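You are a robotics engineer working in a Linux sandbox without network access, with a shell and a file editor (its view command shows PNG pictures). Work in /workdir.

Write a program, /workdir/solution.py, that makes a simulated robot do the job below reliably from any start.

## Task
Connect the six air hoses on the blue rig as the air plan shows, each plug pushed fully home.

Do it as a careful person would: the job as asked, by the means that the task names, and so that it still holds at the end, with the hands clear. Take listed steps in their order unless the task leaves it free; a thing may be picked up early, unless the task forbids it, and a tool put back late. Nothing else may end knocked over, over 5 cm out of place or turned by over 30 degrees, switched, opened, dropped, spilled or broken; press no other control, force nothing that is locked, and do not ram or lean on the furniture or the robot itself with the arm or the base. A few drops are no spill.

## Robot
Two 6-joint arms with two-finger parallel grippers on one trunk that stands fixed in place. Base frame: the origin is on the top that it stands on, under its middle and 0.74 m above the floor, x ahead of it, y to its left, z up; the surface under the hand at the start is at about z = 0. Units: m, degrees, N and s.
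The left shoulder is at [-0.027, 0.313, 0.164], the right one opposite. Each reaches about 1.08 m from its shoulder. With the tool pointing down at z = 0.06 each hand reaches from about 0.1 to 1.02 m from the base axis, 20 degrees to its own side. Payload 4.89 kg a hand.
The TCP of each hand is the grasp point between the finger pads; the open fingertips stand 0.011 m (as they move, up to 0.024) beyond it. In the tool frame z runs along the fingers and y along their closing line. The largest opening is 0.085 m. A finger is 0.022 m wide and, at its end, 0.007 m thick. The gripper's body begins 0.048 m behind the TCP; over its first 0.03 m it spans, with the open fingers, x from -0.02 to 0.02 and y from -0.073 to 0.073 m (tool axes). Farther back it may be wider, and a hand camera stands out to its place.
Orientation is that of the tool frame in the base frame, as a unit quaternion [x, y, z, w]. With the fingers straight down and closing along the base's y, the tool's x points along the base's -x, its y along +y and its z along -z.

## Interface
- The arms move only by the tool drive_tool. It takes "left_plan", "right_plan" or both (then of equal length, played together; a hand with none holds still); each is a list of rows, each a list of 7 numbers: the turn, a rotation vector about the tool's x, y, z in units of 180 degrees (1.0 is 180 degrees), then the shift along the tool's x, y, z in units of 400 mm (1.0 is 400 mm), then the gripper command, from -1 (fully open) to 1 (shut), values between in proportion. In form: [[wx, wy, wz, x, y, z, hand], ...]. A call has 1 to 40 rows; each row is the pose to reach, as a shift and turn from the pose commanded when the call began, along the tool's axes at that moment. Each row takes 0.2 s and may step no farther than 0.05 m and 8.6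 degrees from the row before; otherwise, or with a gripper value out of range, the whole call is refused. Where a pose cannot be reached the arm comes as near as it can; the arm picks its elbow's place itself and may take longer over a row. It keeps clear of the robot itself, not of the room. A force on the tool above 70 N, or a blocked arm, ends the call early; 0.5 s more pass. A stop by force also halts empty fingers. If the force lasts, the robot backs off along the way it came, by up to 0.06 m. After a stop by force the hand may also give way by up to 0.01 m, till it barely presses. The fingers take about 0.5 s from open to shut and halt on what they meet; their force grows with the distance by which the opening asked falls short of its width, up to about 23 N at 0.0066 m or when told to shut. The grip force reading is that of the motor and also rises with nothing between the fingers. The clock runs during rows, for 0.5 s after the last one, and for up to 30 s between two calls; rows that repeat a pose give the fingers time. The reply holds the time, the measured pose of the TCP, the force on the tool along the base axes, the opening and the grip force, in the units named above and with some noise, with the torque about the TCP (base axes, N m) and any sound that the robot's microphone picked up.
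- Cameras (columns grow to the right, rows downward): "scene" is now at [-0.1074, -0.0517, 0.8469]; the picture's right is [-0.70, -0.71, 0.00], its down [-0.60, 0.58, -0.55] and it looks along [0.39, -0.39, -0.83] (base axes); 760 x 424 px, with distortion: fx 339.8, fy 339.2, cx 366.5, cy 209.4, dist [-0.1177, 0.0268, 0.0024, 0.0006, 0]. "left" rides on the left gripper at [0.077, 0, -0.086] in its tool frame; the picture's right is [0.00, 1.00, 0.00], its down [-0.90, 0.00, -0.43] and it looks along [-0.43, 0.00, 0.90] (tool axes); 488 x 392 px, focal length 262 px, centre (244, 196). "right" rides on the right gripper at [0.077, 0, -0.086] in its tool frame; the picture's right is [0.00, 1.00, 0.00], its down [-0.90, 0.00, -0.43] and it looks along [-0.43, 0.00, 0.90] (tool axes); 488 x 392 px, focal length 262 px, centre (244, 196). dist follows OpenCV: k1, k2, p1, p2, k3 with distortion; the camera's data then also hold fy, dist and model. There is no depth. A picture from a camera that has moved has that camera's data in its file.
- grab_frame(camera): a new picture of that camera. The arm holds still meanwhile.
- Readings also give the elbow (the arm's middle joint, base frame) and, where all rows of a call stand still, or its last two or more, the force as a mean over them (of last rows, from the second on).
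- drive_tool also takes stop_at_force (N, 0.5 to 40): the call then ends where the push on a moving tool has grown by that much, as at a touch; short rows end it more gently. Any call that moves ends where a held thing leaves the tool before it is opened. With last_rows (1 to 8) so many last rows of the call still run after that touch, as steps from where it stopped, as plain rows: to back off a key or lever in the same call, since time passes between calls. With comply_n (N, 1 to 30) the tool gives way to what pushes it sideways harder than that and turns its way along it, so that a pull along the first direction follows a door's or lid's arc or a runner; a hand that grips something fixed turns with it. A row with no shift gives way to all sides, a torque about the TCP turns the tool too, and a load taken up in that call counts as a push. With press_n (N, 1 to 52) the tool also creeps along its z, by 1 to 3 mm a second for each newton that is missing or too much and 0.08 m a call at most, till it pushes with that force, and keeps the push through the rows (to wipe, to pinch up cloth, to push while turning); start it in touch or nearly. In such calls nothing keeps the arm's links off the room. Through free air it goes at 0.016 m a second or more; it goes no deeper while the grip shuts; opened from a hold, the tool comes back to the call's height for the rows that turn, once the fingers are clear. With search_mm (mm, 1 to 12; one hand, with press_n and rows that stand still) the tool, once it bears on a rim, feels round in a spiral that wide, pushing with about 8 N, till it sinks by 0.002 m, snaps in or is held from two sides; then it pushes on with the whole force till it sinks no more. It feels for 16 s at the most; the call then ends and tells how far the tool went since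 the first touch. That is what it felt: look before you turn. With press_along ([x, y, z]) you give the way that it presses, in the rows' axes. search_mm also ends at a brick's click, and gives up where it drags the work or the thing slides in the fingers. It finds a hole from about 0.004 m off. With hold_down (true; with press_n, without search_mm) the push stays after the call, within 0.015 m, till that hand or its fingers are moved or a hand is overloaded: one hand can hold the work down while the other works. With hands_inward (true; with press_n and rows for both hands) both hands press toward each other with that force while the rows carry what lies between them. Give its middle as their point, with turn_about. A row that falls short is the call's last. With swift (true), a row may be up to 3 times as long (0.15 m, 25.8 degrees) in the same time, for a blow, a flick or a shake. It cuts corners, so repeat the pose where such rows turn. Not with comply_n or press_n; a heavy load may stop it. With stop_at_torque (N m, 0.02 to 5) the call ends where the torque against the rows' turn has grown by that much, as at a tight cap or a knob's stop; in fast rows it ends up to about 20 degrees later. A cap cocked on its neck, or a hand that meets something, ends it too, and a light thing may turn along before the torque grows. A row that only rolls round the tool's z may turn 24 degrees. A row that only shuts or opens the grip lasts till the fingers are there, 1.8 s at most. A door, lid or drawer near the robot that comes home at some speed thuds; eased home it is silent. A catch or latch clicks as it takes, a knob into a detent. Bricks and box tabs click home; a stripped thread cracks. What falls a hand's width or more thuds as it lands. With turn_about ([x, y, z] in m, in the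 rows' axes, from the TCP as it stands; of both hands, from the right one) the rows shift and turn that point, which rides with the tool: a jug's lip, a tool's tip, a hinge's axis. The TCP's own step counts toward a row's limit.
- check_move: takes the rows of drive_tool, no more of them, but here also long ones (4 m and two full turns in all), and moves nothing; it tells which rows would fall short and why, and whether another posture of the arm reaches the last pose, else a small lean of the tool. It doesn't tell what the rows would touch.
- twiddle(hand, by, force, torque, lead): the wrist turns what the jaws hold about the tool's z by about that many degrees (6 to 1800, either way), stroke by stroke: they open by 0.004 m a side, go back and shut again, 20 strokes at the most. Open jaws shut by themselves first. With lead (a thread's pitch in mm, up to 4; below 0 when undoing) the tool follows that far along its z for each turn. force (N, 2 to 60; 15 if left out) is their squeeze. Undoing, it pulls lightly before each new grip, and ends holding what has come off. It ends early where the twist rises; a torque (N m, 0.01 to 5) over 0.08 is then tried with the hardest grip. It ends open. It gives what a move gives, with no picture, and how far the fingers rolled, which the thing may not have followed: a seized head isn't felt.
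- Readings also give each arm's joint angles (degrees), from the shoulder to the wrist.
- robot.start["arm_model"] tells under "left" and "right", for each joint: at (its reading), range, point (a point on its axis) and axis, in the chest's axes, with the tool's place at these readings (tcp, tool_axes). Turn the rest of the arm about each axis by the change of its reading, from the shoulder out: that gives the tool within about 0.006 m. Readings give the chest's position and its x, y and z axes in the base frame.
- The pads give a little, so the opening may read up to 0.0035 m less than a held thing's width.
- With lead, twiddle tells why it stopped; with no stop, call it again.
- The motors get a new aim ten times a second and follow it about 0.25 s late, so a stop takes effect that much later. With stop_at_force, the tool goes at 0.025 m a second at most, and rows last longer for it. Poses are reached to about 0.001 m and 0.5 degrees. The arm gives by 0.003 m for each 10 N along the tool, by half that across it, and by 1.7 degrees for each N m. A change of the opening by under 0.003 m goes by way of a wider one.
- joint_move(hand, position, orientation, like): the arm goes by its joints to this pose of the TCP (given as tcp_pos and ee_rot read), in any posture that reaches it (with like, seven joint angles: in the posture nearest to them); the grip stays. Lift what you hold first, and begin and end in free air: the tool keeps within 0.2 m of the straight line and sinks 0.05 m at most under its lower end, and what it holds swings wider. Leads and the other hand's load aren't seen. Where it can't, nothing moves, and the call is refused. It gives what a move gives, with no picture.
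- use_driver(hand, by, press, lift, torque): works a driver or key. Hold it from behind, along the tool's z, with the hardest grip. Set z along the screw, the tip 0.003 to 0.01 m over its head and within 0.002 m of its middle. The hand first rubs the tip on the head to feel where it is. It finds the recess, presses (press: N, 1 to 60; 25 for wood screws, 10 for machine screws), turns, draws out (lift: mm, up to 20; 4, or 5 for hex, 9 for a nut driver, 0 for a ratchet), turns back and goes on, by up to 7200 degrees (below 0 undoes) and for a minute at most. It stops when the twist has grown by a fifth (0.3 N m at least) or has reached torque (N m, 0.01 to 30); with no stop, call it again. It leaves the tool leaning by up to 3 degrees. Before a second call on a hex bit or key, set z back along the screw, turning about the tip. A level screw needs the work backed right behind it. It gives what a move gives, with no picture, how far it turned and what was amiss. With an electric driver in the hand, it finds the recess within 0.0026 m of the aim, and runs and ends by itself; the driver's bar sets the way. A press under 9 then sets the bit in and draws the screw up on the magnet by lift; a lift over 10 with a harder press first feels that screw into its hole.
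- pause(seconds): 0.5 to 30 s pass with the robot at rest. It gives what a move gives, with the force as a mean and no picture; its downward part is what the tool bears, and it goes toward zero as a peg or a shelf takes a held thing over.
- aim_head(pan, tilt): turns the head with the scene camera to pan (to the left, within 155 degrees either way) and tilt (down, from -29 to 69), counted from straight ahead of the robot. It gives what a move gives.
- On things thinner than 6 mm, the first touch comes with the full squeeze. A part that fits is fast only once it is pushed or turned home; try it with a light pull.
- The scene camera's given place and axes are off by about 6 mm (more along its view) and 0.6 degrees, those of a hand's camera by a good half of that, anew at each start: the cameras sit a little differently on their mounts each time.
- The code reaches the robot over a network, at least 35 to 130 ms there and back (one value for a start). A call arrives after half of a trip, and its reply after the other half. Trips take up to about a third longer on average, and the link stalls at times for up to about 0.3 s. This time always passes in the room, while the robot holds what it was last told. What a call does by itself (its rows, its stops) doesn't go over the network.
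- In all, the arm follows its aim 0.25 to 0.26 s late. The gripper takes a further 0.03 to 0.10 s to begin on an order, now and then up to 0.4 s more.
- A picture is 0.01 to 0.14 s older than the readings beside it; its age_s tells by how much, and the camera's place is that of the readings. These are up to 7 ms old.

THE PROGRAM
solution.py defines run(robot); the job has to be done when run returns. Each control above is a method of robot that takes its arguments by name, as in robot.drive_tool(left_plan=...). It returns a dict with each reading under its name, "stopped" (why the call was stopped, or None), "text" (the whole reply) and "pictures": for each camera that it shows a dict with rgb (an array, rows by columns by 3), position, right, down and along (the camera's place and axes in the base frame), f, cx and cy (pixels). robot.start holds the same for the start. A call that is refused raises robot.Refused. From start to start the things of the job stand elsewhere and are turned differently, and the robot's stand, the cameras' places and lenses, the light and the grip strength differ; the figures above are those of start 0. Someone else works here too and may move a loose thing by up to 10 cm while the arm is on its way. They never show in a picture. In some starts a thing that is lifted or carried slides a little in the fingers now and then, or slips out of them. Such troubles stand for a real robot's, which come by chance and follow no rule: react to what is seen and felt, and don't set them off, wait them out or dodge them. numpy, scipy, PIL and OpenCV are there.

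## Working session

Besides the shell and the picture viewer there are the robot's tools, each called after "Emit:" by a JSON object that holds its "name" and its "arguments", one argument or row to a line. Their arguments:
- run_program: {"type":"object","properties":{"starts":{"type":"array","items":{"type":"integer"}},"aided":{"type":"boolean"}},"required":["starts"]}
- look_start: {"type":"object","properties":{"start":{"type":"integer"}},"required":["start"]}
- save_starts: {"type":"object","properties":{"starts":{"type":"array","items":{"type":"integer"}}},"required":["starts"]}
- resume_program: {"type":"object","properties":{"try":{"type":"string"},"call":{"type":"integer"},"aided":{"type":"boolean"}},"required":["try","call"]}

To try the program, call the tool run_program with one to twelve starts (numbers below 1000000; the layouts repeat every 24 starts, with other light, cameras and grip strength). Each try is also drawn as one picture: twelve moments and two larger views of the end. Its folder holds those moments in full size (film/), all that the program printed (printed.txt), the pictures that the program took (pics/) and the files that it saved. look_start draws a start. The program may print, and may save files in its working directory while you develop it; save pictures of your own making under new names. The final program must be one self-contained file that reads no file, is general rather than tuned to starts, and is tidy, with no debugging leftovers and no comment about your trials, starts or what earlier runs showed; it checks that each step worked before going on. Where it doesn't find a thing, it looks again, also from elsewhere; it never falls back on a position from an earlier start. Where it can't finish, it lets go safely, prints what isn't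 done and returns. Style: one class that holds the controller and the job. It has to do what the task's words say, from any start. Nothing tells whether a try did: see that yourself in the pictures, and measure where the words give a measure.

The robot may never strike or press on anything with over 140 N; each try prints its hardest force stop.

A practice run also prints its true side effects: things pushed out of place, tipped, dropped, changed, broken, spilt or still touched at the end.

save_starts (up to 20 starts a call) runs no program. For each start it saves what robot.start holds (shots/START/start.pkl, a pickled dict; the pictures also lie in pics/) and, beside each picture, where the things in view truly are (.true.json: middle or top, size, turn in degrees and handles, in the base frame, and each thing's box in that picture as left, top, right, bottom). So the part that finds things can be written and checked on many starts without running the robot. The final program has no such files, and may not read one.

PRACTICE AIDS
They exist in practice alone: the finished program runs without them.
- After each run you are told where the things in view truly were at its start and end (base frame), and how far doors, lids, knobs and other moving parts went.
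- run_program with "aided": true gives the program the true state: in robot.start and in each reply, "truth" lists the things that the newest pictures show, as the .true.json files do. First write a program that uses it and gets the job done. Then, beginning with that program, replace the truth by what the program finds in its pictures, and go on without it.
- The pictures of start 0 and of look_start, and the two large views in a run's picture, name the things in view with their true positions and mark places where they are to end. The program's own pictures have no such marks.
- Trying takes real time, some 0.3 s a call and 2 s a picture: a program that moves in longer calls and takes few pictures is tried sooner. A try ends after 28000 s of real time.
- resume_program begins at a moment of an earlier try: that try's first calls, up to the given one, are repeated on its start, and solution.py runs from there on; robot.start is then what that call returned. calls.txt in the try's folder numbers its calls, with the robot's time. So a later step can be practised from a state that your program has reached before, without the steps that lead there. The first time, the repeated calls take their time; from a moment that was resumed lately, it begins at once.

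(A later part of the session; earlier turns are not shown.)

```bash
cd /workdir; ls; wc -l src/*.py dev/hook.py dev/r1.py; cat src/a_head.py src/b_motion.py
```

```text
b.sh
dev
lf.sh
lg.sh
pics
runs
shots
sm.sh
solution.py
src
start0
tmp
   351 src/a_head.py
   459 src/b_motion.py
   208 src/c_plugs.py
   375 src/d_plan.py
   497 src/e_job.py
   147 dev/hook.py
     8 dev/r1.py
  2045 total
"""Connects six air hoses on the blue rig as the air plan shows."""
import re
from functools import lru_cache
from itertools import permutations, product
from types import SimpleNamespace

import cv2
import numpy as np
from scipy.interpolate import make_interp_spline
from scipy.ndimage import maximum_filter1d, minimum_filter1d
from scipy.optimize import least_squares
from scipy.spatial.transform import Rotation

HANDS = ("left", "right")
OTHER = {"left": "right", "right": "left"}
UP = np.array([0.0, 0.0, 1.0])
LEVEL = np.array([1.0, 1.0, 0.0])

# The right arm; the left one is its mirror image.
MIRROR = np.array([1.0, -1.0, 1.0])
SHOULDER = np.array([0.06, -0.42, 0.164])
JOINT_LOW = np.radians([-165, -90, 16, -60, 18, -168])
JOINT_HIGH = np.radians([165, 107, 160, 267, 162, 168])
JOINT_WEIGHT = np.array([1.6, 1.6, 1.2, 0.8, 0.6, 0.4])
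FULL_GAP = 0.085
CAMERA_AT = np.array([0.077, 0.0, -0.086])
CAMERA_TILT = np.radians(25.5)

# The air plan: the valve and the port of each hose, in the order that leaves the hand the most room.
PLAN = {"orange": ("5", "BLOW"), "yellow": ("4", "GATE SHUT"), "red": ("6", "GATE OPEN"),
        "green": ("3", "KNOCK"), "blue": ("1", "LIFT DOWN"), "black": ("2", "LIFT UP")}

# The rig, from the middle of its plate: ports, and blocks as x, x, y, y, top.
PORTS = {
    "1": (0.069, 0.110, 0.070), "2": (0.069, 0.066, 0.070), "3": (0.069, 0.022, 0.070),
    "4": (0.069, -0.022, 0.070), "5": (0.069, -0.066, 0.070), "6": (0.069, -0.110, 0.070),
    "KNOCK": (-0.012, 0.070, 0.054), "BLOW": (-0.012, -0.064, 0.054),
    "LIFT UP": (-0.089, 0.099, 0.044), "LIFT DOWN": (-0.089, 0.045, 0.044),
    "GATE OPEN": (-0.089, -0.037, 0.044), "GATE SHUT": (-0.089, -0.091, 0.044),
}
PLATE = (-0.130, 0.130, -0.140, 0.140, 0.006)
SOLENOIDS = (0.087, 0.108, -0.126, 0.126, 0.056)
BLOCKS = [
    (0.036, 0.087, -0.128, 0.128, 0.070),
    (-0.043, 0.003, 0.044, 0.093, 0.054), (-0.043, 0.003, -0.089, -0.040, 0.054),
    (-0.119, -0.074, 0.021, 0.121, 0.044), (-0.119, -0.074, -0.115, -0.015, 0.044),
]
RIG_BOXES = [PLATE, SOLENOIDS] + BLOCKS
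# The room behind the rig in which the plan's card stands: a box that leans away like the card.
CARD = (0.128, 1.0, -0.33, 0.33, 0.27)
CARD_LEAN = np.array([[1, 0, 0], [0, 1, 0], [-0.45, 0, 1]])

# Hue in degrees and saturation, against the white of the rig's blocks.
TINTS = {"blue": (221, 0.60), "green": (135, 0.52), "yellow": (46, 0.72), "orange": (23.5, 0.76), "red": (0.5, 0.68),
         "brass": (40.5, 0.68)}
# What must not show beside a plug. Shadows are black too, but less so than a black plug.
BESIDE = {colour: "blackest" if colour == "black" else colour for colour in PLAN}
# A plug's parts from its shoulder toward its tip: start, end, radius.
STEM, SLEEVE, CONE, STUB = (0, 0.030, 0.00375), (-0.024, 0, 0.007), (-0.032, -0.024, 0.0047), (-0.045, -0.032, 0.003)
HOSE_LENGTH = 0.31
# What the fingers may grip, and how: the tool's lean from square to it in degrees, and 1 with the camera toward the tip.
WIDTHS = {"sleeve": 0.014, "stem": 0.0075, "hose": 0.006}
GRIPS = {"sleeve": [(10, -1), (20, -1), (30, -1), (40, -1), (0, 1), (25, 1), (40, 1), (48, 1), (55, 1), (62, 1)],
         "stem": [(-25, 1), (0, 1), (20, 1), (-25, -1), (0, -1), (20, -1)],
         "hose": [(0, 1), (25, 1), (25, -1), (48, 1)]}
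GRASP_GAP = 0.026
LEAD_IN = 0.075
RELEASE = 0.025
# Heights of a plug over its port on its way in, and the sides from which the hand may come.
DESCENT = np.array([0.10, 0.07, 0.04, 0.001])
AZIMUTHS = np.arange(0, 360, 10)
# What it costs to pass a hose from hand to hand once more.
PASSING = 0.9

# The robot's mast and head as spheres: x, y, z, radius.
MAST = np.vstack([[(0, 0, 0.0, 0.06), (0, 0, 0.05, 0.055), (-0.02, 0, 0.105, 0.04), (0.03, 0, 0.107, 0.036),
                   (0.068, 0, 0.107, 0.036)], np.linspace((0.005, 0, 0.1, 0.031), (-0.16, 0, 0.92, 0.031), 24),
                  (-0.13, 0, 0.85, 0.17)])


def unit(v):
    v = np.asarray(v, float)
    return v / np.maximum(np.linalg.norm(v, axis=-1, keepdims=True), 1e-12)


def cross(a, b):
    a, b = np.asarray(a), np.asarray(b)
    return a[..., [1, 2, 0]] * b[..., [2, 0, 1]] - a[..., [2, 0, 1]] * b[..., [1, 2, 0]]


def heading(degrees):
    """Level unit vectors at these azimuths."""
    a = np.radians(degrees)
    return np.stack([np.cos(a), np.sin(a), np.zeros_like(a)], -1)


def frame(z, x):
    """Rotation matrices with this z axis and an x axis as near to the given one as can be."""
    z, x = np.broadcast_arrays(unit(z), np.asarray(x, float))
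    x = unit(x - z * (x * z).sum(-1, keepdims=True))
    return np.stack([x, cross(z, x), z], -1)


def distances(points, others):
    """The distance of each point from each of a list of others."""
    flat = np.reshape(points, (-1, others.shape[1]))
    left = np.column_stack([-2 * others, np.ones(len(others)), np.einsum("ij,ij->i", others, others)])
    right = np.column_stack([flat, np.einsum("ij,ij->i", flat, flat), np.ones(len(flat))])
    squared = left.astype(np.float32) @ right.astype(np.float32).T
    return np.sqrt(np.abs(squared, out=squared), out=squared).T.reshape(np.shape(points)[:-1] + (len(others),))


def off_spheres(points, spheres):
    """The distance of each point from the nearest of these spheres, given as rows of x, y, z, radius."""
    gaps = distances(points, spheres[:, :3])
    gaps -= spheres[:, 3].astype(np.float32)
    return gaps.min(-1, initial=1.0)


def box_distance(points, box):
    """Signed distance from a box that stands on the ground, given as x, x, y, y, top."""
    x, y, z = points[..., 0], points[..., 1], points[..., 2]
    dx, dy, dz = np.maximum(box[0] - x, x - box[1]), np.maximum(box[2] - y, y - box[3]), z - box[4]
    outside = np.sqrt(np.maximum(dx, 0) ** 2 + np.maximum(dy, 0) ** 2 + np.maximum(dz, 0) ** 2)
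    return outside + np.minimum(np.maximum(np.maximum(dx, dy), dz), 0)


def box_range(eye, sight, boxes):
    """How far these lines of sight go before they meet one of the boxes; 2 m at most."""
    nearest = np.full(sight.shape[:-1], 2.0)
    for x0, x1, y0, y1, top in boxes:
        low, high = [(np.array(corner) - eye) / (sight + 1e-9) for corner in ((x0, y0, -0.01), (x1, y1, top))]
        enter, leave = np.minimum(low, high).max(-1), np.maximum(low, high).min(-1)
        nearest = np.where((0 < enter) & (enter < leave), np.minimum(nearest, enter), nearest)
    return nearest


def link_axes(q):
    """The right arm's directions: up, shoulder axis, upper arm, forearm, wrist link, tool z, x and y."""
    pan, lift, elbow, bend, swing, roll = [q[..., i, None] for i in range(6)]
    out = heading(np.degrees(pan[..., 0]))
    normal = cross(UP, out)
    upper = out * np.sin(lift) + UP * np.cos(lift)
    fore = out * np.sin(lift + elbow) + UP * np.cos(lift + elbow)
    wrist = out * np.cos(lift + elbow - bend) - UP * np.sin(lift + elbow - bend)
    z = normal * np.cos(swing) + cross(normal, wrist) * np.sin(swing)
    x = -wrist * np.cos(roll) - cross(z, wrist) * np.sin(roll)
    return np.stack([0 * out + UP, normal, upper, fore, wrist, z, x, cross(z, x)], -2)


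def forward(hand, q):
    axes = link_axes(np.asarray(q, float))
    mirror = MIRROR if hand == "left" else 1.0
    p = SHOULDER + np.array([0, 0.134, 0.425, 0.392, 0.1, 0.242, 0, 0]) @ axes
    return p * mirror, frame(axes[..., 5, :] * mirror, axes[..., 6, :] * mirror)


def inverse(hand, p, rot):
    """Joint angles for tool poses, in the elbow-up posture; not a number where out of reach."""
    mirror = MIRROR if hand == "left" else 1.0
    x, z = rot[..., 0] * mirror, rot[..., 2] * mirror
    w = p * mirror - 0.242 * z - SHOULDER
    with np.errstate(invalid="ignore", divide="ignore"):
        pan = np.arctan2(w[..., 1], w[..., 0]) - np.arcsin(0.134 / np.hypot(w[..., 0], w[..., 1]))
        out = heading(np.degrees(pan))
        normal = cross(UP, out)
        wrist = unit(cross(z, normal))
        v = w - 0.1 * wrist
        reach, rise = (v * out).sum(-1), v[..., 2]
        elbow = np.arccos((reach ** 2 + rise ** 2 - 0.425 ** 2 - 0.392 ** 2) / (2 * 0.425 * 0.392))
        lift = np.arctan2(reach, rise) - np.arctan2(0.392 * np.sin(elbow), 0.425 + 0.392 * np.cos(elbow))
        bend = (lift + elbow - np.arctan2(-wrist[..., 2], (wrist * out).sum(-1)) + 1.33) % (2 * np.pi) - 1.33
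        roll = np.arctan2(-(x * cross(z, wrist)).sum(-1), -(x * wrist).sum(-1))
        swing = np.arccos((z * normal).sum(-1))
        return np.stack([wrap(pan), lift, elbow, bend, swing, roll], -1)


def finger_reach(gap):
    """How far the fingertips stand beyond the TCP at this opening."""
    return np.sqrt(0.0575 ** 2 - (0.037 - (0.0854 - gap) / 2) ** 2) - 0.033


@lru_cache(maxsize=None)
def arm_model(gap):
    """The arm as spheres: part (base, upper arm, forearm, wrist, hand, finger), weights of link_axes, radius."""
    def chain(part, start, end, radius, count):
        return [[part, *c, *[0] * (8 - len(c)), radius] for c in np.linspace(start, end, count)]

    wrist = [0, 0.134, 0.425, 0.392, 0.1]
    tip, half = finger_reach(gap), gap / 2
    hand = [(4, 0, 0, -0.115, 0.040), (4, 0, 0, -0.092, 0.038), (4, 0.083, 0, -0.099, 0.022),
            (4, 0.055, 0, -0.117, 0.014)]
    for s in (-1, 1):
        hand += [(4, 0, s * 0.047, -0.072, 0.020), (4, 0, s * (0.034 + 0.5 * half), tip - 0.068, 0.015),
                 (4, 0, s * (0.006 + 0.6 * half), tip - 0.062, 0.018), (4, 0, s * (0.017 + half), tip - 0.047, 0.015)]
        for x in (-0.007, 0.007):
            hand += [(5, x, s * (0.008 + half), tip - 0.028, 0.008), (5, x, s * (0.005 + half), tip - 0.015, 0.005),
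                     (5, x, s * (0.004 + half), tip - 0.004, 0.004)]
    table = np.array(
        chain(0, [-0.13], [0.02], 0.062, 4)
        + chain(1, [0, 0.05], [0, 0.155], 0.062, 3) + chain(1, [0, 0.138, 0.05], [0, 0.138, 0.375], 0.052, 7)
        + chain(2, [0, 0.02, 0.425], [0, 0.155, 0.425], 0.062, 3)
        + chain(2, [0, 0.007, 0.425, 0.06], [0, 0.007, 0.425, 0.35], 0.042, 7)
        + chain(3, [0, -0.013, 0.425, 0.392], [0, 0.095, 0.425, 0.392], 0.043, 3)
        + chain(3, wrist[:4] + [-0.015], wrist[:4] + [0.06], 0.043, 3)
        + chain(3, wrist + [-0.02], wrist + [0.10], 0.042, 4)
        + [[part, *wrist, 0.242 + z, x, y, radius] for part, x, y, z, radius in hand])
    return table[:, 0], table[:, 1:9], table[:, 9]


def arm_spheres(hand, q, gap):
    part, weights, radius = arm_model(gap)
    return part, (SHOULDER + weights @ link_axes(q)) * (MIRROR if hand == "left" else 1.0), radius


def arms_apart(hand, q, gap, other, other_gap):
    """How much farther than need be the two arms are from each other, for rows of joint angles of both."""
    spheres = []
    for part, centres, radius in (arm_spheres(hand, q, gap), arm_spheres(OTHER[hand], other, other_gap)):
        spheres.append((centres.astype(np.float32), np.float32(radius + np.interp(part, (3, 4, 5), (0.025, 0.008, 0.002)))))
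    (a, a_radius), (b, b_radius) = spheres
    squared = (a * a).sum(-1)[..., None] + (b * b).sum(-1)[..., None, :] - 2 * a @ np.swapaxes(b, -1, -2)
    return ((np.sqrt(np.abs(squared)) - b_radius).min(-1) - a_radius).min(-1)


def project(view, points):
    c = (np.asarray(points, float) - view.pos) @ view.rot.T
    depth = np.maximum(c[..., 2], 1e-3)
    x, y = c[..., 0] / depth, c[..., 1] / depth
    if view.dist.any():
        k1, k2, p1, p2, k3 = view.dist
        r2 = np.minimum(x * x + y * y, 2.5)
        k = 1 + r2 * (k1 + r2 * (k2 + r2 * k3))
        x, y = x * k + 2 * p1 * x * y + p2 * (r2 + 2 * x * x), y * k + p1 * (r2 + 2 * y * y) + 2 * p2 * x * y
    return np.stack([view.lens[0, 0] * x + view.lens[0, 2], view.lens[1, 1] * y + view.lens[1, 2]], -1)


def rays(view, pixels):
    flat = cv2.undistortPoints(np.asarray(pixels, float).reshape(-1, 1, 2), view.lens, view.dist)[:, 0]
    return unit(np.column_stack([flat, np.ones(len(flat))]) @ view.rot).reshape(np.shape(pixels)[:-1] + (3,))


def sample(image, pixels):
    """The image's values at these pixel positions; zero outside it."""
    flat = np.clip(pixels, -9, 9999).astype(np.float32).reshape(-1, 2)
    grid = np.concatenate([flat, np.zeros((-len(flat) % 1024, 2), np.float32)]).reshape(-1, 1024, 2)
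    out = cv2.remap(image, grid, None, cv2.INTER_LINEAR).reshape((-1,) + image.shape[2:])
    return out[:len(flat)].reshape(pixels.shape[:-1] + image.shape[2:])


def visible(view, points, colour="black"):
    """From 0 to 1, whether a picture shows these points. Black things don't show in front of the robot either."""
    pixels, distance = project(view, points), np.linalg.norm(points - view.pos, axis=-1)
    free = sample(view.clear, pixels) if colour == "black" else ramp(sample(view.to_robot, pixels) - distance, 0, 0.01)
    return free * ramp(distance - sample(view.range, pixels), 0.015, 0.005)


def ramp(value, low, high):
    return np.clip((value - low) / (high - low), 0, 1)


def plug_frame(azimuth, pitch=0.0, roll=0.0):
    """Axes of a plug, with z toward its tip, from angles in degrees; it points down at pitch 0."""
    level, pitch = heading(azimuth), np.radians(pitch)[..., None]
    axes = frame(level * np.sin(pitch) - UP * np.cos(pitch), level * np.cos(pitch) + UP * np.sin(pitch))
    return axes @ frame(UP, heading(roll))


def grip_pose(part, lean, face, depth):
    """The tool's place and axes in the plug's frame, with the fingers ending this far beyond its axis."""
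    s, c = np.sin(np.radians(lean)), np.cos(np.radians(lean))
    z = np.array([-c, 0, s])
    place = {"sleeve": -0.0062 - 0.011 * c, "stem": 0.018 + 0.012 * max(s, 0), "hose": -0.036 - 0.011 * c}[part]
    fingertip = np.array([0.011 * abs(s) - depth, 0, place])
    return fingertip - finger_reach(WIDTHS[part]) * z, frame(z, face * np.array([s, 0, c]))


def usual_hold(hand, colour, part, way):
    """A hold on this part of a plug, for planning ahead."""
    at, axes = grip_pose(part, *way, 0.007)
    return SimpleNamespace(hand=hand, plug=plug_at(colour, UP, -UP), at=at, axes=axes)


def twin_port(port):
    """The port that the air plan joins to this one."""
    return next(pair[pair[0] == port] for pair in PLAN.values() if port in pair)


def plug_at(colour, shoulder, along, score=1.0, doubt=0.02, tail=HOSE_LENGTH):
    """A plug, how far off its place may be, and the length of hose behind it."""
    return SimpleNamespace(colour=colour, shoulder=shoulder, along=along, middle=shoulder - 0.012 * along, score=score,
                           doubt=doubt, tail=tail)


def hindrance(points, weight, berth=0.007):
    """Points of a hose, how much it matters to push them, and how far a hand should keep from them."""
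    return SimpleNamespace(points=points, weight=weight, berth=berth)


def hanging_from(shoulder, along, tail):
    """About where the shoulder of the far plug hangs from a held one."""
< truncated lines 323-585 >
...):
                return
            if self.state["stopped"]:
                self.withdraw(hand)
        raise Failed("no free way for the %s arm" % hand)

    def open_lengths(self, hand, points):
        """For rows of places that begin where the hand is: its joint angles, and how many places it can go through."""
        q = inverse(hand, points, self.aim[hand][1][None])
        flat = q.reshape(-1, 6)
        steps = {name: flat if name == hand else np.tile(self.joints(name), (len(flat), 1)) for name in self.held}
        margins = (self.carry_margins(steps, 0) if hand in self.held else self.margins(hand, flat)).reshape(q.shape[:-1] + (-1,))
        free = (margins > np.minimum(margins[..., :1, :], 0) - 0.002).all(-1)
        free &= np.abs(np.diff(q, axis=-2, prepend=q[..., :1, :])).max(-1) < 0.25
        return q, np.maximum(np.cumprod(free, -1).sum(-1), 1)

    def shift(self, hand, way, **options):
        """Moves a hand straight by this much, or as far as it can go."""
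        points = self.aim[hand][0] + np.linspace(0, 1, int(np.linalg.norm(way) / 0.005) + 2)[:, None] * way
        return self.line(hand, points[self.open_lengths(hand, points)[1] - 1], step=0.01, **options)

    def give_way(self, hand):
        """Yields to what pulls on a hand. Returns the side of the hand, seen along its fingers, on which that acts."""
        z = self.aim[hand][1][:, 2]
        force, torque = (np.array(self.state[hand + name]) for name in ("_contact_force", "_wrist_torque"))
        if np.linalg.norm(force) < 2:
            return np.zeros(3)
        self.shift(hand, 0.02 * unit(force))
        side = cross(force, torque + 0.09 * cross(z, force)) / (force @ force) - 0.03 * unit(force)
        return unit(side - z * (side @ z))

    def withdraw(self, hand):
        """Takes a hand out from among the hoses; where one holds it, the hand steps aside and tries again.

        Returns whether the hand came free.
        """
        t, tried = np.linspace(0, 1, 13)[:, None], []
        for _ in range(4 if hand in self.held else 10):
            caught = self.give_way(hand) if self.state["stopped"] else np.zeros(3)
            p, rot = self.aim[hand]
            asides = np.vstack([np.zeros(3), heading(np.arange(0, 360, 45)) @ rot.T]).repeat(3, 0)
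            outs = np.tile(unit([-rot[:, 2], UP - rot[:, 2], UP]), (9, 1))
            ways = np.array([0.05 * aside * ramp(t, 0, 0.33) + 0.13 * out * ramp(t, 0.33 * aside.any(), 1)
                             for aside, out in zip(asides, outs)])
            q, lengths = self.open_lengths(hand, p + ways)
            own = self.held[hand].plug.colour if hand in self.held else None
            brushing = self.brushing(hand, np.nan_to_num(q)[..., None, :], self.arches(own)) + np.zeros(q.shape[:2])
            cost = np.where(np.arange(13) < lengths[:, None], brushing, 3).mean(-1) + 0.15 * asides.any(-1) + asides @ caught
            cost += 0.05 * outs @ rot[:, 2] + sum(ramp(np.abs(ways - way).max((1, 2)), 0.07, 0) for way in tried)
            k = cost.argmin()
            tried.append(ways[k])
            if self.drive({hand: (p + ways[k, :lengths[k]], np.tile(rot, (lengths[k], 1, 1)))}, stop_at_force=8):
                return True
        return False

    def line(self, hand, p=None, rot=None, gap=None, step=0.03, hold=1, **options):
        """A straight move, or with no pose a change of the opening alone."""
        p0, r0 = self.aim[hand]
        p, rot = p0 if p is None else p, r0 if rot is None else rot
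        if gap is not None:
            self.gap[hand] = gap
        turn = Rotation.from_matrix(r0.T @ rot).as_rotvec()
        count = max(1, int(np.ceil(max(np.linalg.norm(p - p0) / step, np.linalg.norm(turn) / np.radians(6)))))
        t = np.minimum(np.arange(1, count + hold + 1) / count, 1)[:, None]
        return self.drive({hand: (p0 + t * (p - p0), r0 @ Rotation.from_rotvec(t * turn).as_matrix())}, **options)

    def choose_parking(self):
        """For each arm, a raised posture out of the other one's way."""
        q = np.radians([[pan, lift, elbow, lift + elbow + tilt, swing, 0] for pan in range(-120, 31, 10)
                        for lift, elbow in ((-10, 60), (0, 40), (-20, 60)) for tilt in (0, 45) for swing in (90, 130)])
        for hand in HANDS:
            lane = np.linspace(self.body(OTHER[hand])[0, :3], self.rig, 8) * LEVEL + UP * 0.45
            part, centres, radius = arm_spheres(hand, q, FULL_GAP)
            away = (distances(centres, lane).min(-1) - radius)[:, part > 2].min(-1)
            merit = np.minimum(away, 0.42) + 5 * np.minimum(self.clearance(hand, q, other=self.parking.get(OTHER[hand])), 0.025)
            self.parking[hand] = q[np.argmax(merit - 0.01 * np.abs(q - np.radians([0, -10, 60, 50, 90, 0])).sum(-1))]

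    def park(self, hand):
        try:
            if np.abs(self.parking[hand] - self.joints(hand)).max() > 0.05:
                self.go(hand, self.parking[hand])
        except Failed as trouble:
            print("%s; it stays where it is" % trouble)

    # ------------------------------------------------------------------ looking

    def view_of(self, camera, picture):
        u, _, vt = np.linalg.svd(np.array([picture["right"], picture["down"], picture["along"]], float))
        lens = np.array([[picture["f"], 0, picture["cx"] - 0.5], [0, picture.get("fy", picture["f"]), picture["cy"] - 0.5],
                         [0, 0, 1]])
        view = SimpleNamespace(camera=camera, rgb=picture["rgb"], given=(np.array(picture["position"], float), u @ vt),
                               lens=lens, dist=np.array(picture.get("dist", np.zeros(5)), float), maps={})
        self.place(view, self.mount[camera])
        spheres = np.vstack([self.body(hand) for hand in HANDS] + [MAST])
        offset, radius = spheres[:, :3] - view.pos, spheres[:, 3] * 1.15 + 0.001
        distance = np.linalg.norm(offset, axis=1)
        outside = distance > radius + (0.1 if camera == "scene" else 0.012)
        height, width = view.rgb.shape[:2]
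        pixels = np.stack(np.meshgrid(np.arange(1.5, width, 4), np.arange(1.5, height, 4)), -1)
        sight = rays(view, pixels)
        hits = sight @ offset[outside].T > np.sqrt(distance[outside] ** 2 - radius[outside] ** 2)
        view.clear = cv2.resize(1 - hits.any(-1).astype(np.float32), (width, height))
        nearest = np.where(hits, (distance - 0.5 * radius)[outside], 2).min(-1, initial=2).astype(np.float32)
        view.to_robot = cv2.resize(nearest, (width, height), interpolation=cv2.INTER_NEAREST)
        if self.rig is not None:
            view.range = cv2.resize(self.sight_range(view.pos, sight).astype(np.float32), (width, height))
        return view

    @staticmethod
    def place(view, mount):
        pos, rot = view.given
        view.pos, view.rot = pos + mount[:3] @ rot, Rotation.from_rotvec(mount[3:]).as_matrix() @ rot

    def look(self, camera):
        return self.view_of(camera, self.robot.grab_frame(camera=camera)["pictures"][camera])

    def look_at(self, hand, targets, ranges, elevations, cost=None, room=0.03):
        """Takes a picture of some points from a free vantage: near, unhidden and low in cost(way back, camera axes)."""
        targets = np.atleast_2d(targets)
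        azimuth, elevation, roll, distance = np.reshape(
            np.meshgrid(np.arange(0, 360, 20), np.radians(elevations), np.arange(0, 360, 45), ranges), (4, -1))
        back = heading(azimuth) * np.cos(elevation)[:, None] + UP * np.sin(elevation)[:, None]
        eye = targets.mean(0) + back * distance[:, None]
        axes = frame(-back, heading(azimuth + 90)) @ frame(UP, heading(roll))
        rot = axes @ Rotation.from_rotvec([0, CAMERA_TILT - (0.17 if self.gap[hand] < 0.05 else 0.04), 0]).as_matrix()
        q = inverse(hand, eye - rot @ CAMERA_AT, rot)
        total = 0.2 * np.abs((q - self.joints(hand)) * JOINT_WEIGHT).max(-1) + 4 * (distance - ranges[0])
        total = total + (cost(back, axes) if cost else 0)
        total[~np.all((q >= JOINT_LOW) & (q <= JOINT_HIGH), -1)] = np.inf
        order = np.argsort(total)[:np.isfinite(total).sum()]
        fixed = np.vstack([self.body(OTHER[hand]), MAST, self.seated_plugs(hand)])
        for k in range(0, len(order), 400):
            free = order[k:k + 400][self.clearance(hand, q[order[k:k + 400]], room=room) > 0.004]
            if len(free) == 0:
                continue
            part, own, radius = arm_spheres(hand, q[free], self.opening(hand))
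            centres = np.concatenate([own, np.tile(fixed[:, :3], (len(free), 1, 1))], 1) - eye[free, None]
            radius, length = np.append(radius, fixed[:, 3]), np.linalg.norm(centres, axis=-1)[:, None]
            sight = targets - eye[free, None]
            along = unit(sight) @ centres.transpose(0, 2, 1)
            hidden = ((along > 0.03) & (length ** 2 - along ** 2 < (1.2 * radius) ** 2)).any(-1)
            local = sight @ axes[free]
            hidden |= (np.abs(local[..., :2]) > local[..., 2:] * (0.55, 0.8)).any(-1)
            hidden |= self.sight_range(eye[free, None], unit(sight)) < np.linalg.norm(sight, axis=-1) - 0.005
            goals, total = q[free], total[free] + 6 * hidden.mean(-1)
            for _ in range(3):
                try:
                    self.go(hand, goals[total.argmin()], room)
                    return self.look(hand)
                except Failed:
                    total += 5 * ramp(np.abs((goals - goals[total.argmin()]) * JOINT_WEIGHT).max(-1), 1.5, 0)
            break
        return None

    # ------------------------------------------------------------------ the rig

    def find_rig(self):
        """Finds the blue plate with its white blocks; the head looks round if the first pictures don't show it."""
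        x, y = np.mgrid[-0.2:0.95:0.005, -1.1:1.1:0.005]
        grid = np.stack([*np.mgrid[-32:33, -34:35] * 0.005, np.full((65, 69), -1.0)], -1)
        plate = (box_distance(grid, PLATE) < -0.002) & np.all([box_distance(grid, b) > 0.004 for b in RIG_BOXES[1:]], 0)
        layers = [(PLATE[4], plate - 0.7 * (box_distance(grid, PLATE) > 0.003))]
        layers += [(block[4], -1.0 * (box_distance(grid, block) < -0.003)) for block in BLOCKS]
        views = [self.view_of(camera, picture) for camera, picture in self.state["pictures"].items()]
        score = np.zeros(x.shape)
        for pan in (0, -50, 50, None):
            for view in views:
                rgb = cv2.GaussianBlur(view.rgb.astype(np.float32), (0, 0), 0.7) + 6
                blue = ramp(np.log(rgb[..., 2] / rgb[..., 0]), 0.2, 0.5) * view.clear
                for z, kernel in layers:
                    seen = sample(blue, project(view, np.stack([x, y, 0 * x + z], -1)))
                    score += cv2.filter2D(seen, -1, kernel / plate.sum(), borderType=cv2.BORDER_CONSTANT)
            if score.max() > 0.22:
                self.rig = np.array([x.flat[score.argmax()], y.flat[score.argmax()], 0.0])
                return
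            if pan is not None:
                self.state = self.robot.aim_head(pan=pan, tilt=55)
                views = [self.look("scene")]
        raise Failed("the rig was not found")

    def port_scores(self, view, reach):
        """For each port, how well a blue ring fits at each half millimetre round its expected place."""
        rgb = view.rgb.astype(np.float32) + 8
        blue = np.log(rgb[..., 2] / rgb[..., 0])
        radius = np.hypot(*np.mgrid[-24:25, -24:25]) * 0.0005
        ring = ((radius > 0.0046) & (radius < 0.0078)) - 0.4 * ((radius >= 0.0078) & (radius < 0.0098))
        ring = cv2.GaussianBlur(ring.astype(np.float32), (0, 0), 1.2)
        n = 24 + round(reach / 0.0005)
        grid = np.stack([*np.mgrid[-n:n + 1, -n:n + 1] * 0.0005, np.zeros((2 * n + 1, 2 * n + 1))], -1)
        return {name: cv2.matchTemplate(sample(blue, project(view, self.port(name, view.camera) + grid)), ring,
                                        cv2.TM_CCOEFF_NORMED) for name in PORTS}

    def spot_ports(self, view, reach):
        """The pixel positions of the ports that a picture shows clearly."""
        found = {}
        for name, score in self.port_scores(view, reach).items():
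            i, j = np.unravel_index(score.argmax(), score.shape)
            if score[i, j] > 0.8 and 0 < min(i, j) and max(i, j) < len(score) - 1:
                shift = [k - len(score) // 2 + 0.5 * (a - c) / (a - 2 * b + c)
                         for k, (a, b, c) in ((i, score[i - 1:i + 2, j]), (j, score[i, j - 1:j + 2]))]
                found[name] = project(view, self.port(name, view.camera) + np.append(shift, 0) * 0.0005)
        return found

    def calibrate(self, hand):
        """Measures the rig's pose and the seat of this hand's camera from pictures of the ports."""
        views = []

        def novelty(back, axes):
            likeness = [(axes[..., 0] @ -v.rot[1]) * 0.5 + 2 * back @ -v.rot[2] for v in views]
            return np.max(likeness, 0) if views else -2 * back[:, 2]

        def errors(x):
            self.rig_fit[hand] = x[:6]
            out = [x[2:3] / 0.01, x[3:5] / 0.01, x[6:9] / 0.03, x[9:] / 0.05]
            for view, found in zip(views, spots):
                self.place(view, x[6:])
                out += [project(view, self.port(name, hand)) - pixel for name, pixel in found.items()]
            return np.concatenate(out)

        x = np.r_[self.rig, np.zeros(9)]
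        for _ in range(7):
            view = self.look_at(hand, [self.port(name) for name in PORTS], (0.3, 0.37), (50, 65, 85), novelty, 0.06)
            if view is None:
                break
            if not views:
                total = sum(cv2.dilate(s, np.ones((5, 5))) for s in self.port_scores(view, 0.035).values())
                x[:2] += (np.array(np.unravel_index(total.argmax(), total.shape)) - len(total) // 2) * 0.0005
                self.rig_fit[hand] = x[:6]
            views.append(view)
            spots = [self.spot_ports(v, 0.012) for v in views]
            x = least_squares(errors, x, loss="soft_l1", f_scale=0.3, x_scale="jac").x
            spread = np.median(np.abs(errors(x)))
            self.rig, self.mount[hand] = np.append(x[:2], 0), x[6:]
            if sum(len(found) >= 6 for found in spots) >= 4 and spread < 0.4:
                self.balance(hand, views)
                return views
        self.rig_fit.pop(hand, None)
        self.mount[hand] = np.zeros(6)
        return []

    def balance(self, camera, views):
        """Takes the camera's white from the tops of the blocks."""
        spots = np.array([self.port(name, camera) + (0.003, side, 0) for name in PORTS for side in (-0.014, 0.014)])
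        seen = np.vstack([sample(view.rgb * (view.clear[..., None] > 0.9), project(view, spots)) for view in views])
        seen = seen[(seen.max(1) < 245) & (seen.min(1) > 30)].astype(np.float32)
        if len(seen):
            self.white[camera] = np.median(seen / seen[:, 1:2], 0)
```

```bash
cd /workdir; sed -n 318,351p src/a_head.py; sed -n 1,240p src/b_motion.py
```

```text
    for _ in range(6):
        used = np.linalg.norm(np.diff(chord + pull * bulge, axis=-2), axis=-1, keepdims=True).sum(-2, keepdims=True)
        pull = np.clip(pull + 0.7 * (HOSE_LENGTH - used), 0.02, 0.25)
    return chord + pull * bulge


def hose_strain(first, second):
    """For two plugs given as shoulder and axes: the length of hose that they need, and its twist in radians."""
    chord = second[0] - first[0] + CONE[0] * (second[1][..., 2] - first[1][..., 2])
    length, way, marks = np.linalg.norm(chord, axis=-1), unit(chord), []
    for tangent, mark in ((-first[1][..., 2], first[1][..., 0]), (second[1][..., 2], second[1][..., 0])):
        cosine = np.clip((tangent * way).sum(-1), -0.9999, 1)
        length = length + 0.04 * (np.arccos(cosine) - np.sqrt(1 - cosine ** 2)) + 0.25 * ramp(cosine, -0.7, -1)
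        marks.append(mark - ((mark * way).sum(-1) / (1 + cosine))[..., None] * (tangent + way))
    return length, np.arctan2((cross(*marks) * way).sum(-1), (marks[0] * marks[1]).sum(-1))


def wrap(angle):
    return (angle + np.pi) % (2 * np.pi) - np.pi


def remembered(method):
    """Keeps what a planning method returns for the same ports and holds, till the plans are cleared."""
    def recall(self, *args):
        key = method, *[(arg.hand, arg.plug.colour, arg.plug.tail, arg.at.tobytes(), arg.axes.tobytes())
                        if isinstance(arg, SimpleNamespace) else arg for arg in args]
        if key not in self.plans:
            self.plans[key] = method(self, *args)
        return self.plans[key]
    return recall


class Failed(Exception):
    """A step did not work."""


class HoseJob:
    def __init__(self, robot):
        self.robot, self.state = robot, robot.start
        self.aim = {hand: self.pose(hand) for hand in HANDS}
        self.gap = {hand: FULL_GAP for hand in HANDS}
        self.mount = {camera: np.zeros(6) for camera in HANDS + ("scene",)}
        self.white = {camera: np.ones(3, np.float32) for camera in HANDS + ("scene",)}
        self.rig = None
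        self.rig_fit = {}
        self.refused = {hand: [] for hand in HANDS}
        self.parking = {}
        self.seated = {}
        self.hoses = {}
        self.loose = {}
        self.lying = {}
        self.fallen = {}
        self.held = {}
        self.fitter = None
        self.twist = 0.0
        self.missed = []
        self.mistaken = []
        self.blocked = []
        self.plans = {}
        self.failures = dict.fromkeys(PLAN, 0)
        self.overview = []
        self.working = None
        self.rng = np.random.default_rng(0)

    # ------------------------------------------------------------------ the room

    def pose(self, hand):
        return np.array(self.state[hand + "_tcp_pos"]), Rotation.from_quat(self.state[hand + "_ee_rot"]).as_matrix()

    def joints(self, hand):
        return inverse(hand, *self.aim[hand])

    def port(self, name, hand=None):
        """Where a port is, as measured with this hand's camera."""
        if hand not in self.rig_fit:
            return self.rig + PORTS[name]
        fit = self.rig_fit[hand]
        return fit[:3] + Rotation.from_rotvec(fit[3:]).apply(PORTS[name])

    def opening(self, hand):
        return max(self.gap[hand], WIDTHS["sleeve"])

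    def body(self, hand):
        """An arm as it stands, as rows of x, y, z, radius."""
        _, centres, radius = arm_spheres(hand, self.joints(hand), self.opening(hand))
        return np.column_stack([centres, radius])

    def feet(self):
        """The feet of the mast and the arms, as rows of x, y, z, radius."""
        return np.vstack([MAST[:2]] + [self.body(hand)[:1] * [1, 1, 0, 1.5] for hand in HANDS])

    def seated_plugs(self, hand):
        """The plugs that are home, as rows of x, y, z, radius."""
        return np.reshape([(*self.port(name, hand) + UP * z, radius) for name in self.seated
                           for z, radius in ((0.007, 0.0075), (0.017, 0.0075), (0.028, 0.0055))], (-1, 4))

    def hose_points(self, but=None):
        """The room that the hoses off the table and their free plugs may take up, as rows of x, y, z, radius."""
        sway = np.sin(np.linspace(0, np.pi, 31))
        hoses = [np.column_stack([hose, 0.003 + sway * (0.015 if self.connected(colour) else 0.04)])
                 for colour, hose in self.hoses.items() if colour != but]
        return np.vstack([MAST[:0]] + hoses + [(*plug.middle, plug.doubt) for colour, plug in self.loose.items() if colour != but])

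    def off_rig(self, points):
        return np.min([box_distance(points - self.rig, box) for box in RIG_BOXES], 0)

    def off_card(self, points):
        return 0.91 * box_distance((points - self.rig) @ CARD_LEAN, CARD)

    def sight_range(self, eye, sight):
        """How far these lines of sight go before they meet the rig or the card."""
        eye = eye - self.rig
        return np.minimum(box_range(eye, sight, RIG_BOXES), box_range(eye @ CARD_LEAN, sight @ CARD_LEAN, [CARD]))

    def margins(self, hand, q, gap=None, room=0.0, other=None, but=None):
        """The arm's free distance from each kind of obstacle, in columns.

        With room, further columns ask for that much more, also from the hoses but one.
        The other arm is taken as it stands unless its joint angles are given.
        """
        flat, gap = np.reshape(q, (-1, 6)), gap or self.opening(hand)
        other = self.joints(OTHER[hand]) if other is None else other
        out = np.full((len(flat), 16), -1.0)
        valid = np.flatnonzero(np.all((flat >= JOINT_LOW) & (flat <= JOINT_HIGH), -1))
        for rows in np.array_split(valid, len(valid) // 400 + 1) if len(valid) else []:
            part, p, r = arm_spheres(hand, flat[rows], gap)
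            rel, moving, outer, links = p - self.rig, part > 0, part > 2, r + np.where(part < 4, 0.012, 0.0)
            squares, inner = np.einsum("...i,...i", p, p), part < 3
            own = squares[:, None, outer] + squares[:, inner, None] - 2 * p[:, inner] @ p[:, outer].transpose(0, 2, 1)
            own = np.sqrt(np.abs(own)) - r[inner, None]
            refused = np.reshape(self.refused[hand] + [np.full(6, 9.0)], (-1, 6))
            arm = arms_apart(hand, flat[rows], gap, other[rows] if other.ndim > 1 else other, self.opening(OTHER[hand]))
            folded = 0.1 * (np.radians([143, 135]) - flat[rows][:, [2, 4]]).max(-1, keepdims=True)
            table, rig, mast, *rest, hoses = [m.min(-1) for m in (
                (p[..., 2] - links - 0.025 * (part < 4))[:, outer],
                self.off_rig(p[:, outer]) - links[outer],
                off_spheres(p, MAST) - r - np.where(part < 4, 0.03, 0.012),
                (np.minimum(0.366 - rel[..., 0], rel[..., 1] + 0.516) - r)[:, moving],
                (box_distance(rel, (-1.5, -0.495, -0.6, -0.12, 0.92)) - r)[:, moving],
                (self.off_card(p) - links)[:, moving],
                np.minimum(own[:, part[inner] < 2].min(1) - r[outer] - 0.035, folded),
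                (own[:, part[inner] == 2].min(1) - r[outer] - 0.025)[:, part[outer] > 3],
                0.2 * distances(flat[rows] * JOINT_WEIGHT, refused * JOINT_WEIGHT) - 0.025,
                off_spheres(p[:, outer], self.seated_plugs(hand)) - links[outer],
                off_spheres(p[:, outer], self.hose_points(but) if room else MAST[:0]) - r[outer])]
            out[rows] = np.column_stack([table, rig, mast, arm, *rest, table - room, rig - room, mast - room / 3,
                                         arm - room / 2, hoses - room])
        return out.reshape(np.shape(q)[:-1] + (16,))

    def clearance(self, hand, q, **options):
        return self.margins(hand, q, **options).min(-1)

    # ------------------------------------------------------------------ moving

    def route(self, start, goal, scale, margins, turns=600):
        """Fine steps from start to goal with no margin below zero, by a tree from each end; None if none is found.

        A margin that is below zero at an end may be as low near that end.
        """
        ends = np.array([start, goal]) * scale
        slack = np.minimum(margins(ends / scale) - 0.002, 0)
        if slack.min() < -0.5:
            return None

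        def edge(a, b):
            return np.linspace(a, b, int(np.abs(b - a).max() / 0.035) + 2)

        def free(steps):
            near = ramp(np.abs(steps[:, None] - ends).max(-1), 0.8, 0.25)
            return (margins(steps / scale) >= (near[..., None] * slack).min(1)).all(-1)

        path = list(ends) if free(edge(*ends)).all() else None
        trees = [[[ends[0]]], [[ends[1]]]]
        for turn in range(0 if path else turns):
            tree, far_tree = trees[turn % 2], trees[1 - turn % 2]
            target = ends[0] + (ends[1] - ends[0]) * self.rng.random() + self.rng.normal(size=len(start)) * (0.2 + turn / 300)
            branch = min(tree, key=lambda nodes: np.linalg.norm(nodes[-1] - target))
            steps = edge(branch[-1], target)[:30]
            last = np.argmin(np.append(free(steps), False)) - 2
            if last < 1:
                continue
            tree.append(branch + [steps[last]])
            far = min(far_tree, key=lambda nodes: np.linalg.norm(nodes[-1] - steps[last]))
            if free(edge(steps[last], far[-1])).all():
                path = (tree[-1] + far[::-1])[::-1 if turn % 2 else 1]
                for _ in range(40):
                    s, t = np.sort(self.rng.uniform(0, len(path) - 1, 2))
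                    a, b = [path[int(u)] + u % 1 * (path[int(u) + 1] - path[int(u)]) for u in (s, t)]
                    if int(s) < int(t) and free(edge(a, b)).all():
                        path = path[:int(s) + 1] + [a, b] + path[int(t) + 1:]
                break
        return path and np.concatenate([edge(a, b)[1:] for a, b in zip(path, path[1:])]) / scale

    def drive(self, poses, **options):
        """Sends rows of tool poses for one hand or both as one call. Returns whether the call ran to its end."""
        plans = {}
        for hand, (points, rots) in poses.items():
            p0, r0 = self.aim[hand]
            grip = np.full(len(points), np.clip(1 - 2 * self.gap[hand] / FULL_GAP, -1, 1))
            turns = Rotation.from_matrix(r0.T @ rots).as_rotvec() / np.pi
            plans[hand + "_plan"] = np.column_stack([turns, (points - p0) @ r0 / 0.4, grip]).tolist()
        self.state = self.robot.drive_tool(**plans, **options)
        short = dict(re.findall(r"(left|right) hand out of reach.*?row (\d+)", self.state["text"]))
        for hand, (points, rots) in poses.items():
            if hand in short:
                row = min(int(short[hand]), len(points) - 1)
                self.refused[hand].append(np.nan_to_num(inverse(hand, points[row], rots[row])))
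            self.aim[hand] = self.pose(hand)
        return not short and not self.state["stopped"]

    def follow(self, steps, speed=1.0):
        """Drives one hand or both through fine steps of joint angles; by feel with a hose in hand or near one."""
        steps = {hand: np.vstack([self.joints(hand), q]) for hand, q in steps.items()}
        spans = 1e-9
        for hand, q in steps.items():
            points, rots = forward(hand, q)
            turns = Rotation.from_matrix(rots[:-1].transpose(0, 2, 1) @ rots[1:]).magnitude()
            spans = np.maximum(spans, np.maximum(np.linalg.norm(np.diff(points, axis=0), axis=1) / 0.04, turns / 0.14))
        marks = np.append(0, np.cumsum(spans / speed))
        at = np.append(np.linspace(0, marks[-1], int(marks[-1]) + 2)[1:], marks[-1])
        rows = {hand: make_interp_spline(marks, q, 1)(at) for hand, q in steps.items()}
        near = np.any([(self.margins(hand, q, room=0.03)[:, -1] < 0) | (hand in self.held) for hand, q in rows.items()], 0)
        near = minimum_filter1d(maximum_filter1d(near, 7, mode="nearest"), 5, mode="nearest")
        cuts = np.r_[0, np.flatnonzero(np.diff(near)) + 1, len(at)]
        return all(self.drive({hand: forward(hand, q[k:min(k + 40, end)]) for hand, q in rows.items()},
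                              **({"stop_at_force": 10} if near[k] else {}))
                   for start, end in zip(cuts, cuts[1:]) for k in range(start, end, 40))

    def way_out(self, hand, q, room):
        """Steps that draw the hand back along its fingers till it has this much room, as far as that helps."""
        p, rot = forward(hand, q)
        steps = inverse(hand, p - np.arange(0, 0.13, 0.01)[:, None] * rot[:, 2], rot[None])
        margins = self.margins(hand, steps, room=room)
        useful = (margins[:-1].min(-1) < 0) & (margins[1:] > np.minimum(margins[:-1] - 0.001, 0.002)).all(-1)
        useful &= np.abs(np.diff(steps, axis=0)).max(-1) < 0.3
        return np.vstack([q, steps[1:np.argmin(np.append(useful, False)) + 1]])

    def go(self, hand, goal, room=0.03):
        """Takes the empty hand to these joint angles on a path that keeps clear of everything."""
        for _ in range(4):
            leave, arrive = self.way_out(hand, self.joints(hand), room), self.way_out(hand, goal, room)[::-1]
            routes = (self.route(leave[-1], arrive[0], JOINT_WEIGHT, lambda q: self.margins(hand, q, room=room * share), turns)
                      for share, turns in ((1, 200), (0.5, 300), (0.1, 600)))
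            steps = next((steps for steps in routes if steps is not None), None)
            if steps is None:
                break
            if self.follow({hand: np.vstack([leave, steps, arrive])}):
                return
            if self.state["stopped"]:
                self.withdraw(hand)
        raise Failed("no free way for the %s arm" % hand)

    def open_lengths(self, hand, points):
        """For rows of places that begin where the hand is: its joint angles, and how many places it can go through."""
        q = inverse(hand, points, self.aim[hand][1][None])
        flat = q.reshape(-1, 6)
        steps = {name: flat if name == hand else np.tile(self.joints(name), (len(flat), 1)) for name in self.held}
        margins = (self.carry_margins(steps, 0) if hand in self.held else self.margins(hand, flat)).reshape(q.shape[:-1] + (-1,))
        free = (margins > np.minimum(margins[..., :1, :], 0) - 0.002).all(-1)
        free &= np.abs(np.diff(q, axis=-2, prepend=q[..., :1, :])).max(-1) < 0.25
        return q, np.maximum(np.cumprod(free, -1).sum(-1), 1)

    def shift(self, hand, way, **options):
        """Moves a hand straight by this much, or as far as it can go."""
        points = self.aim[hand][0] + np.linspace(0, 1, int(np.linalg.norm(way) / 0.005) + 2)[:, None] * way
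        return self.line(hand, points[self.open_lengths(hand, points)[1] - 1], step=0.01, **options)

    def give_way(self, hand):
        """Yields to what pulls on a hand. Returns the side of the hand, seen along its fingers, on which that acts."""
        z = self.aim[hand][1][:, 2]
        force, torque = (np.array(self.state[hand + name]) for name in ("_contact_force", "_wrist_torque"))
        if np.linalg.norm(force) < 2:
            return np.zeros(3)
        self.shift(hand, 0.02 * unit(force))
```

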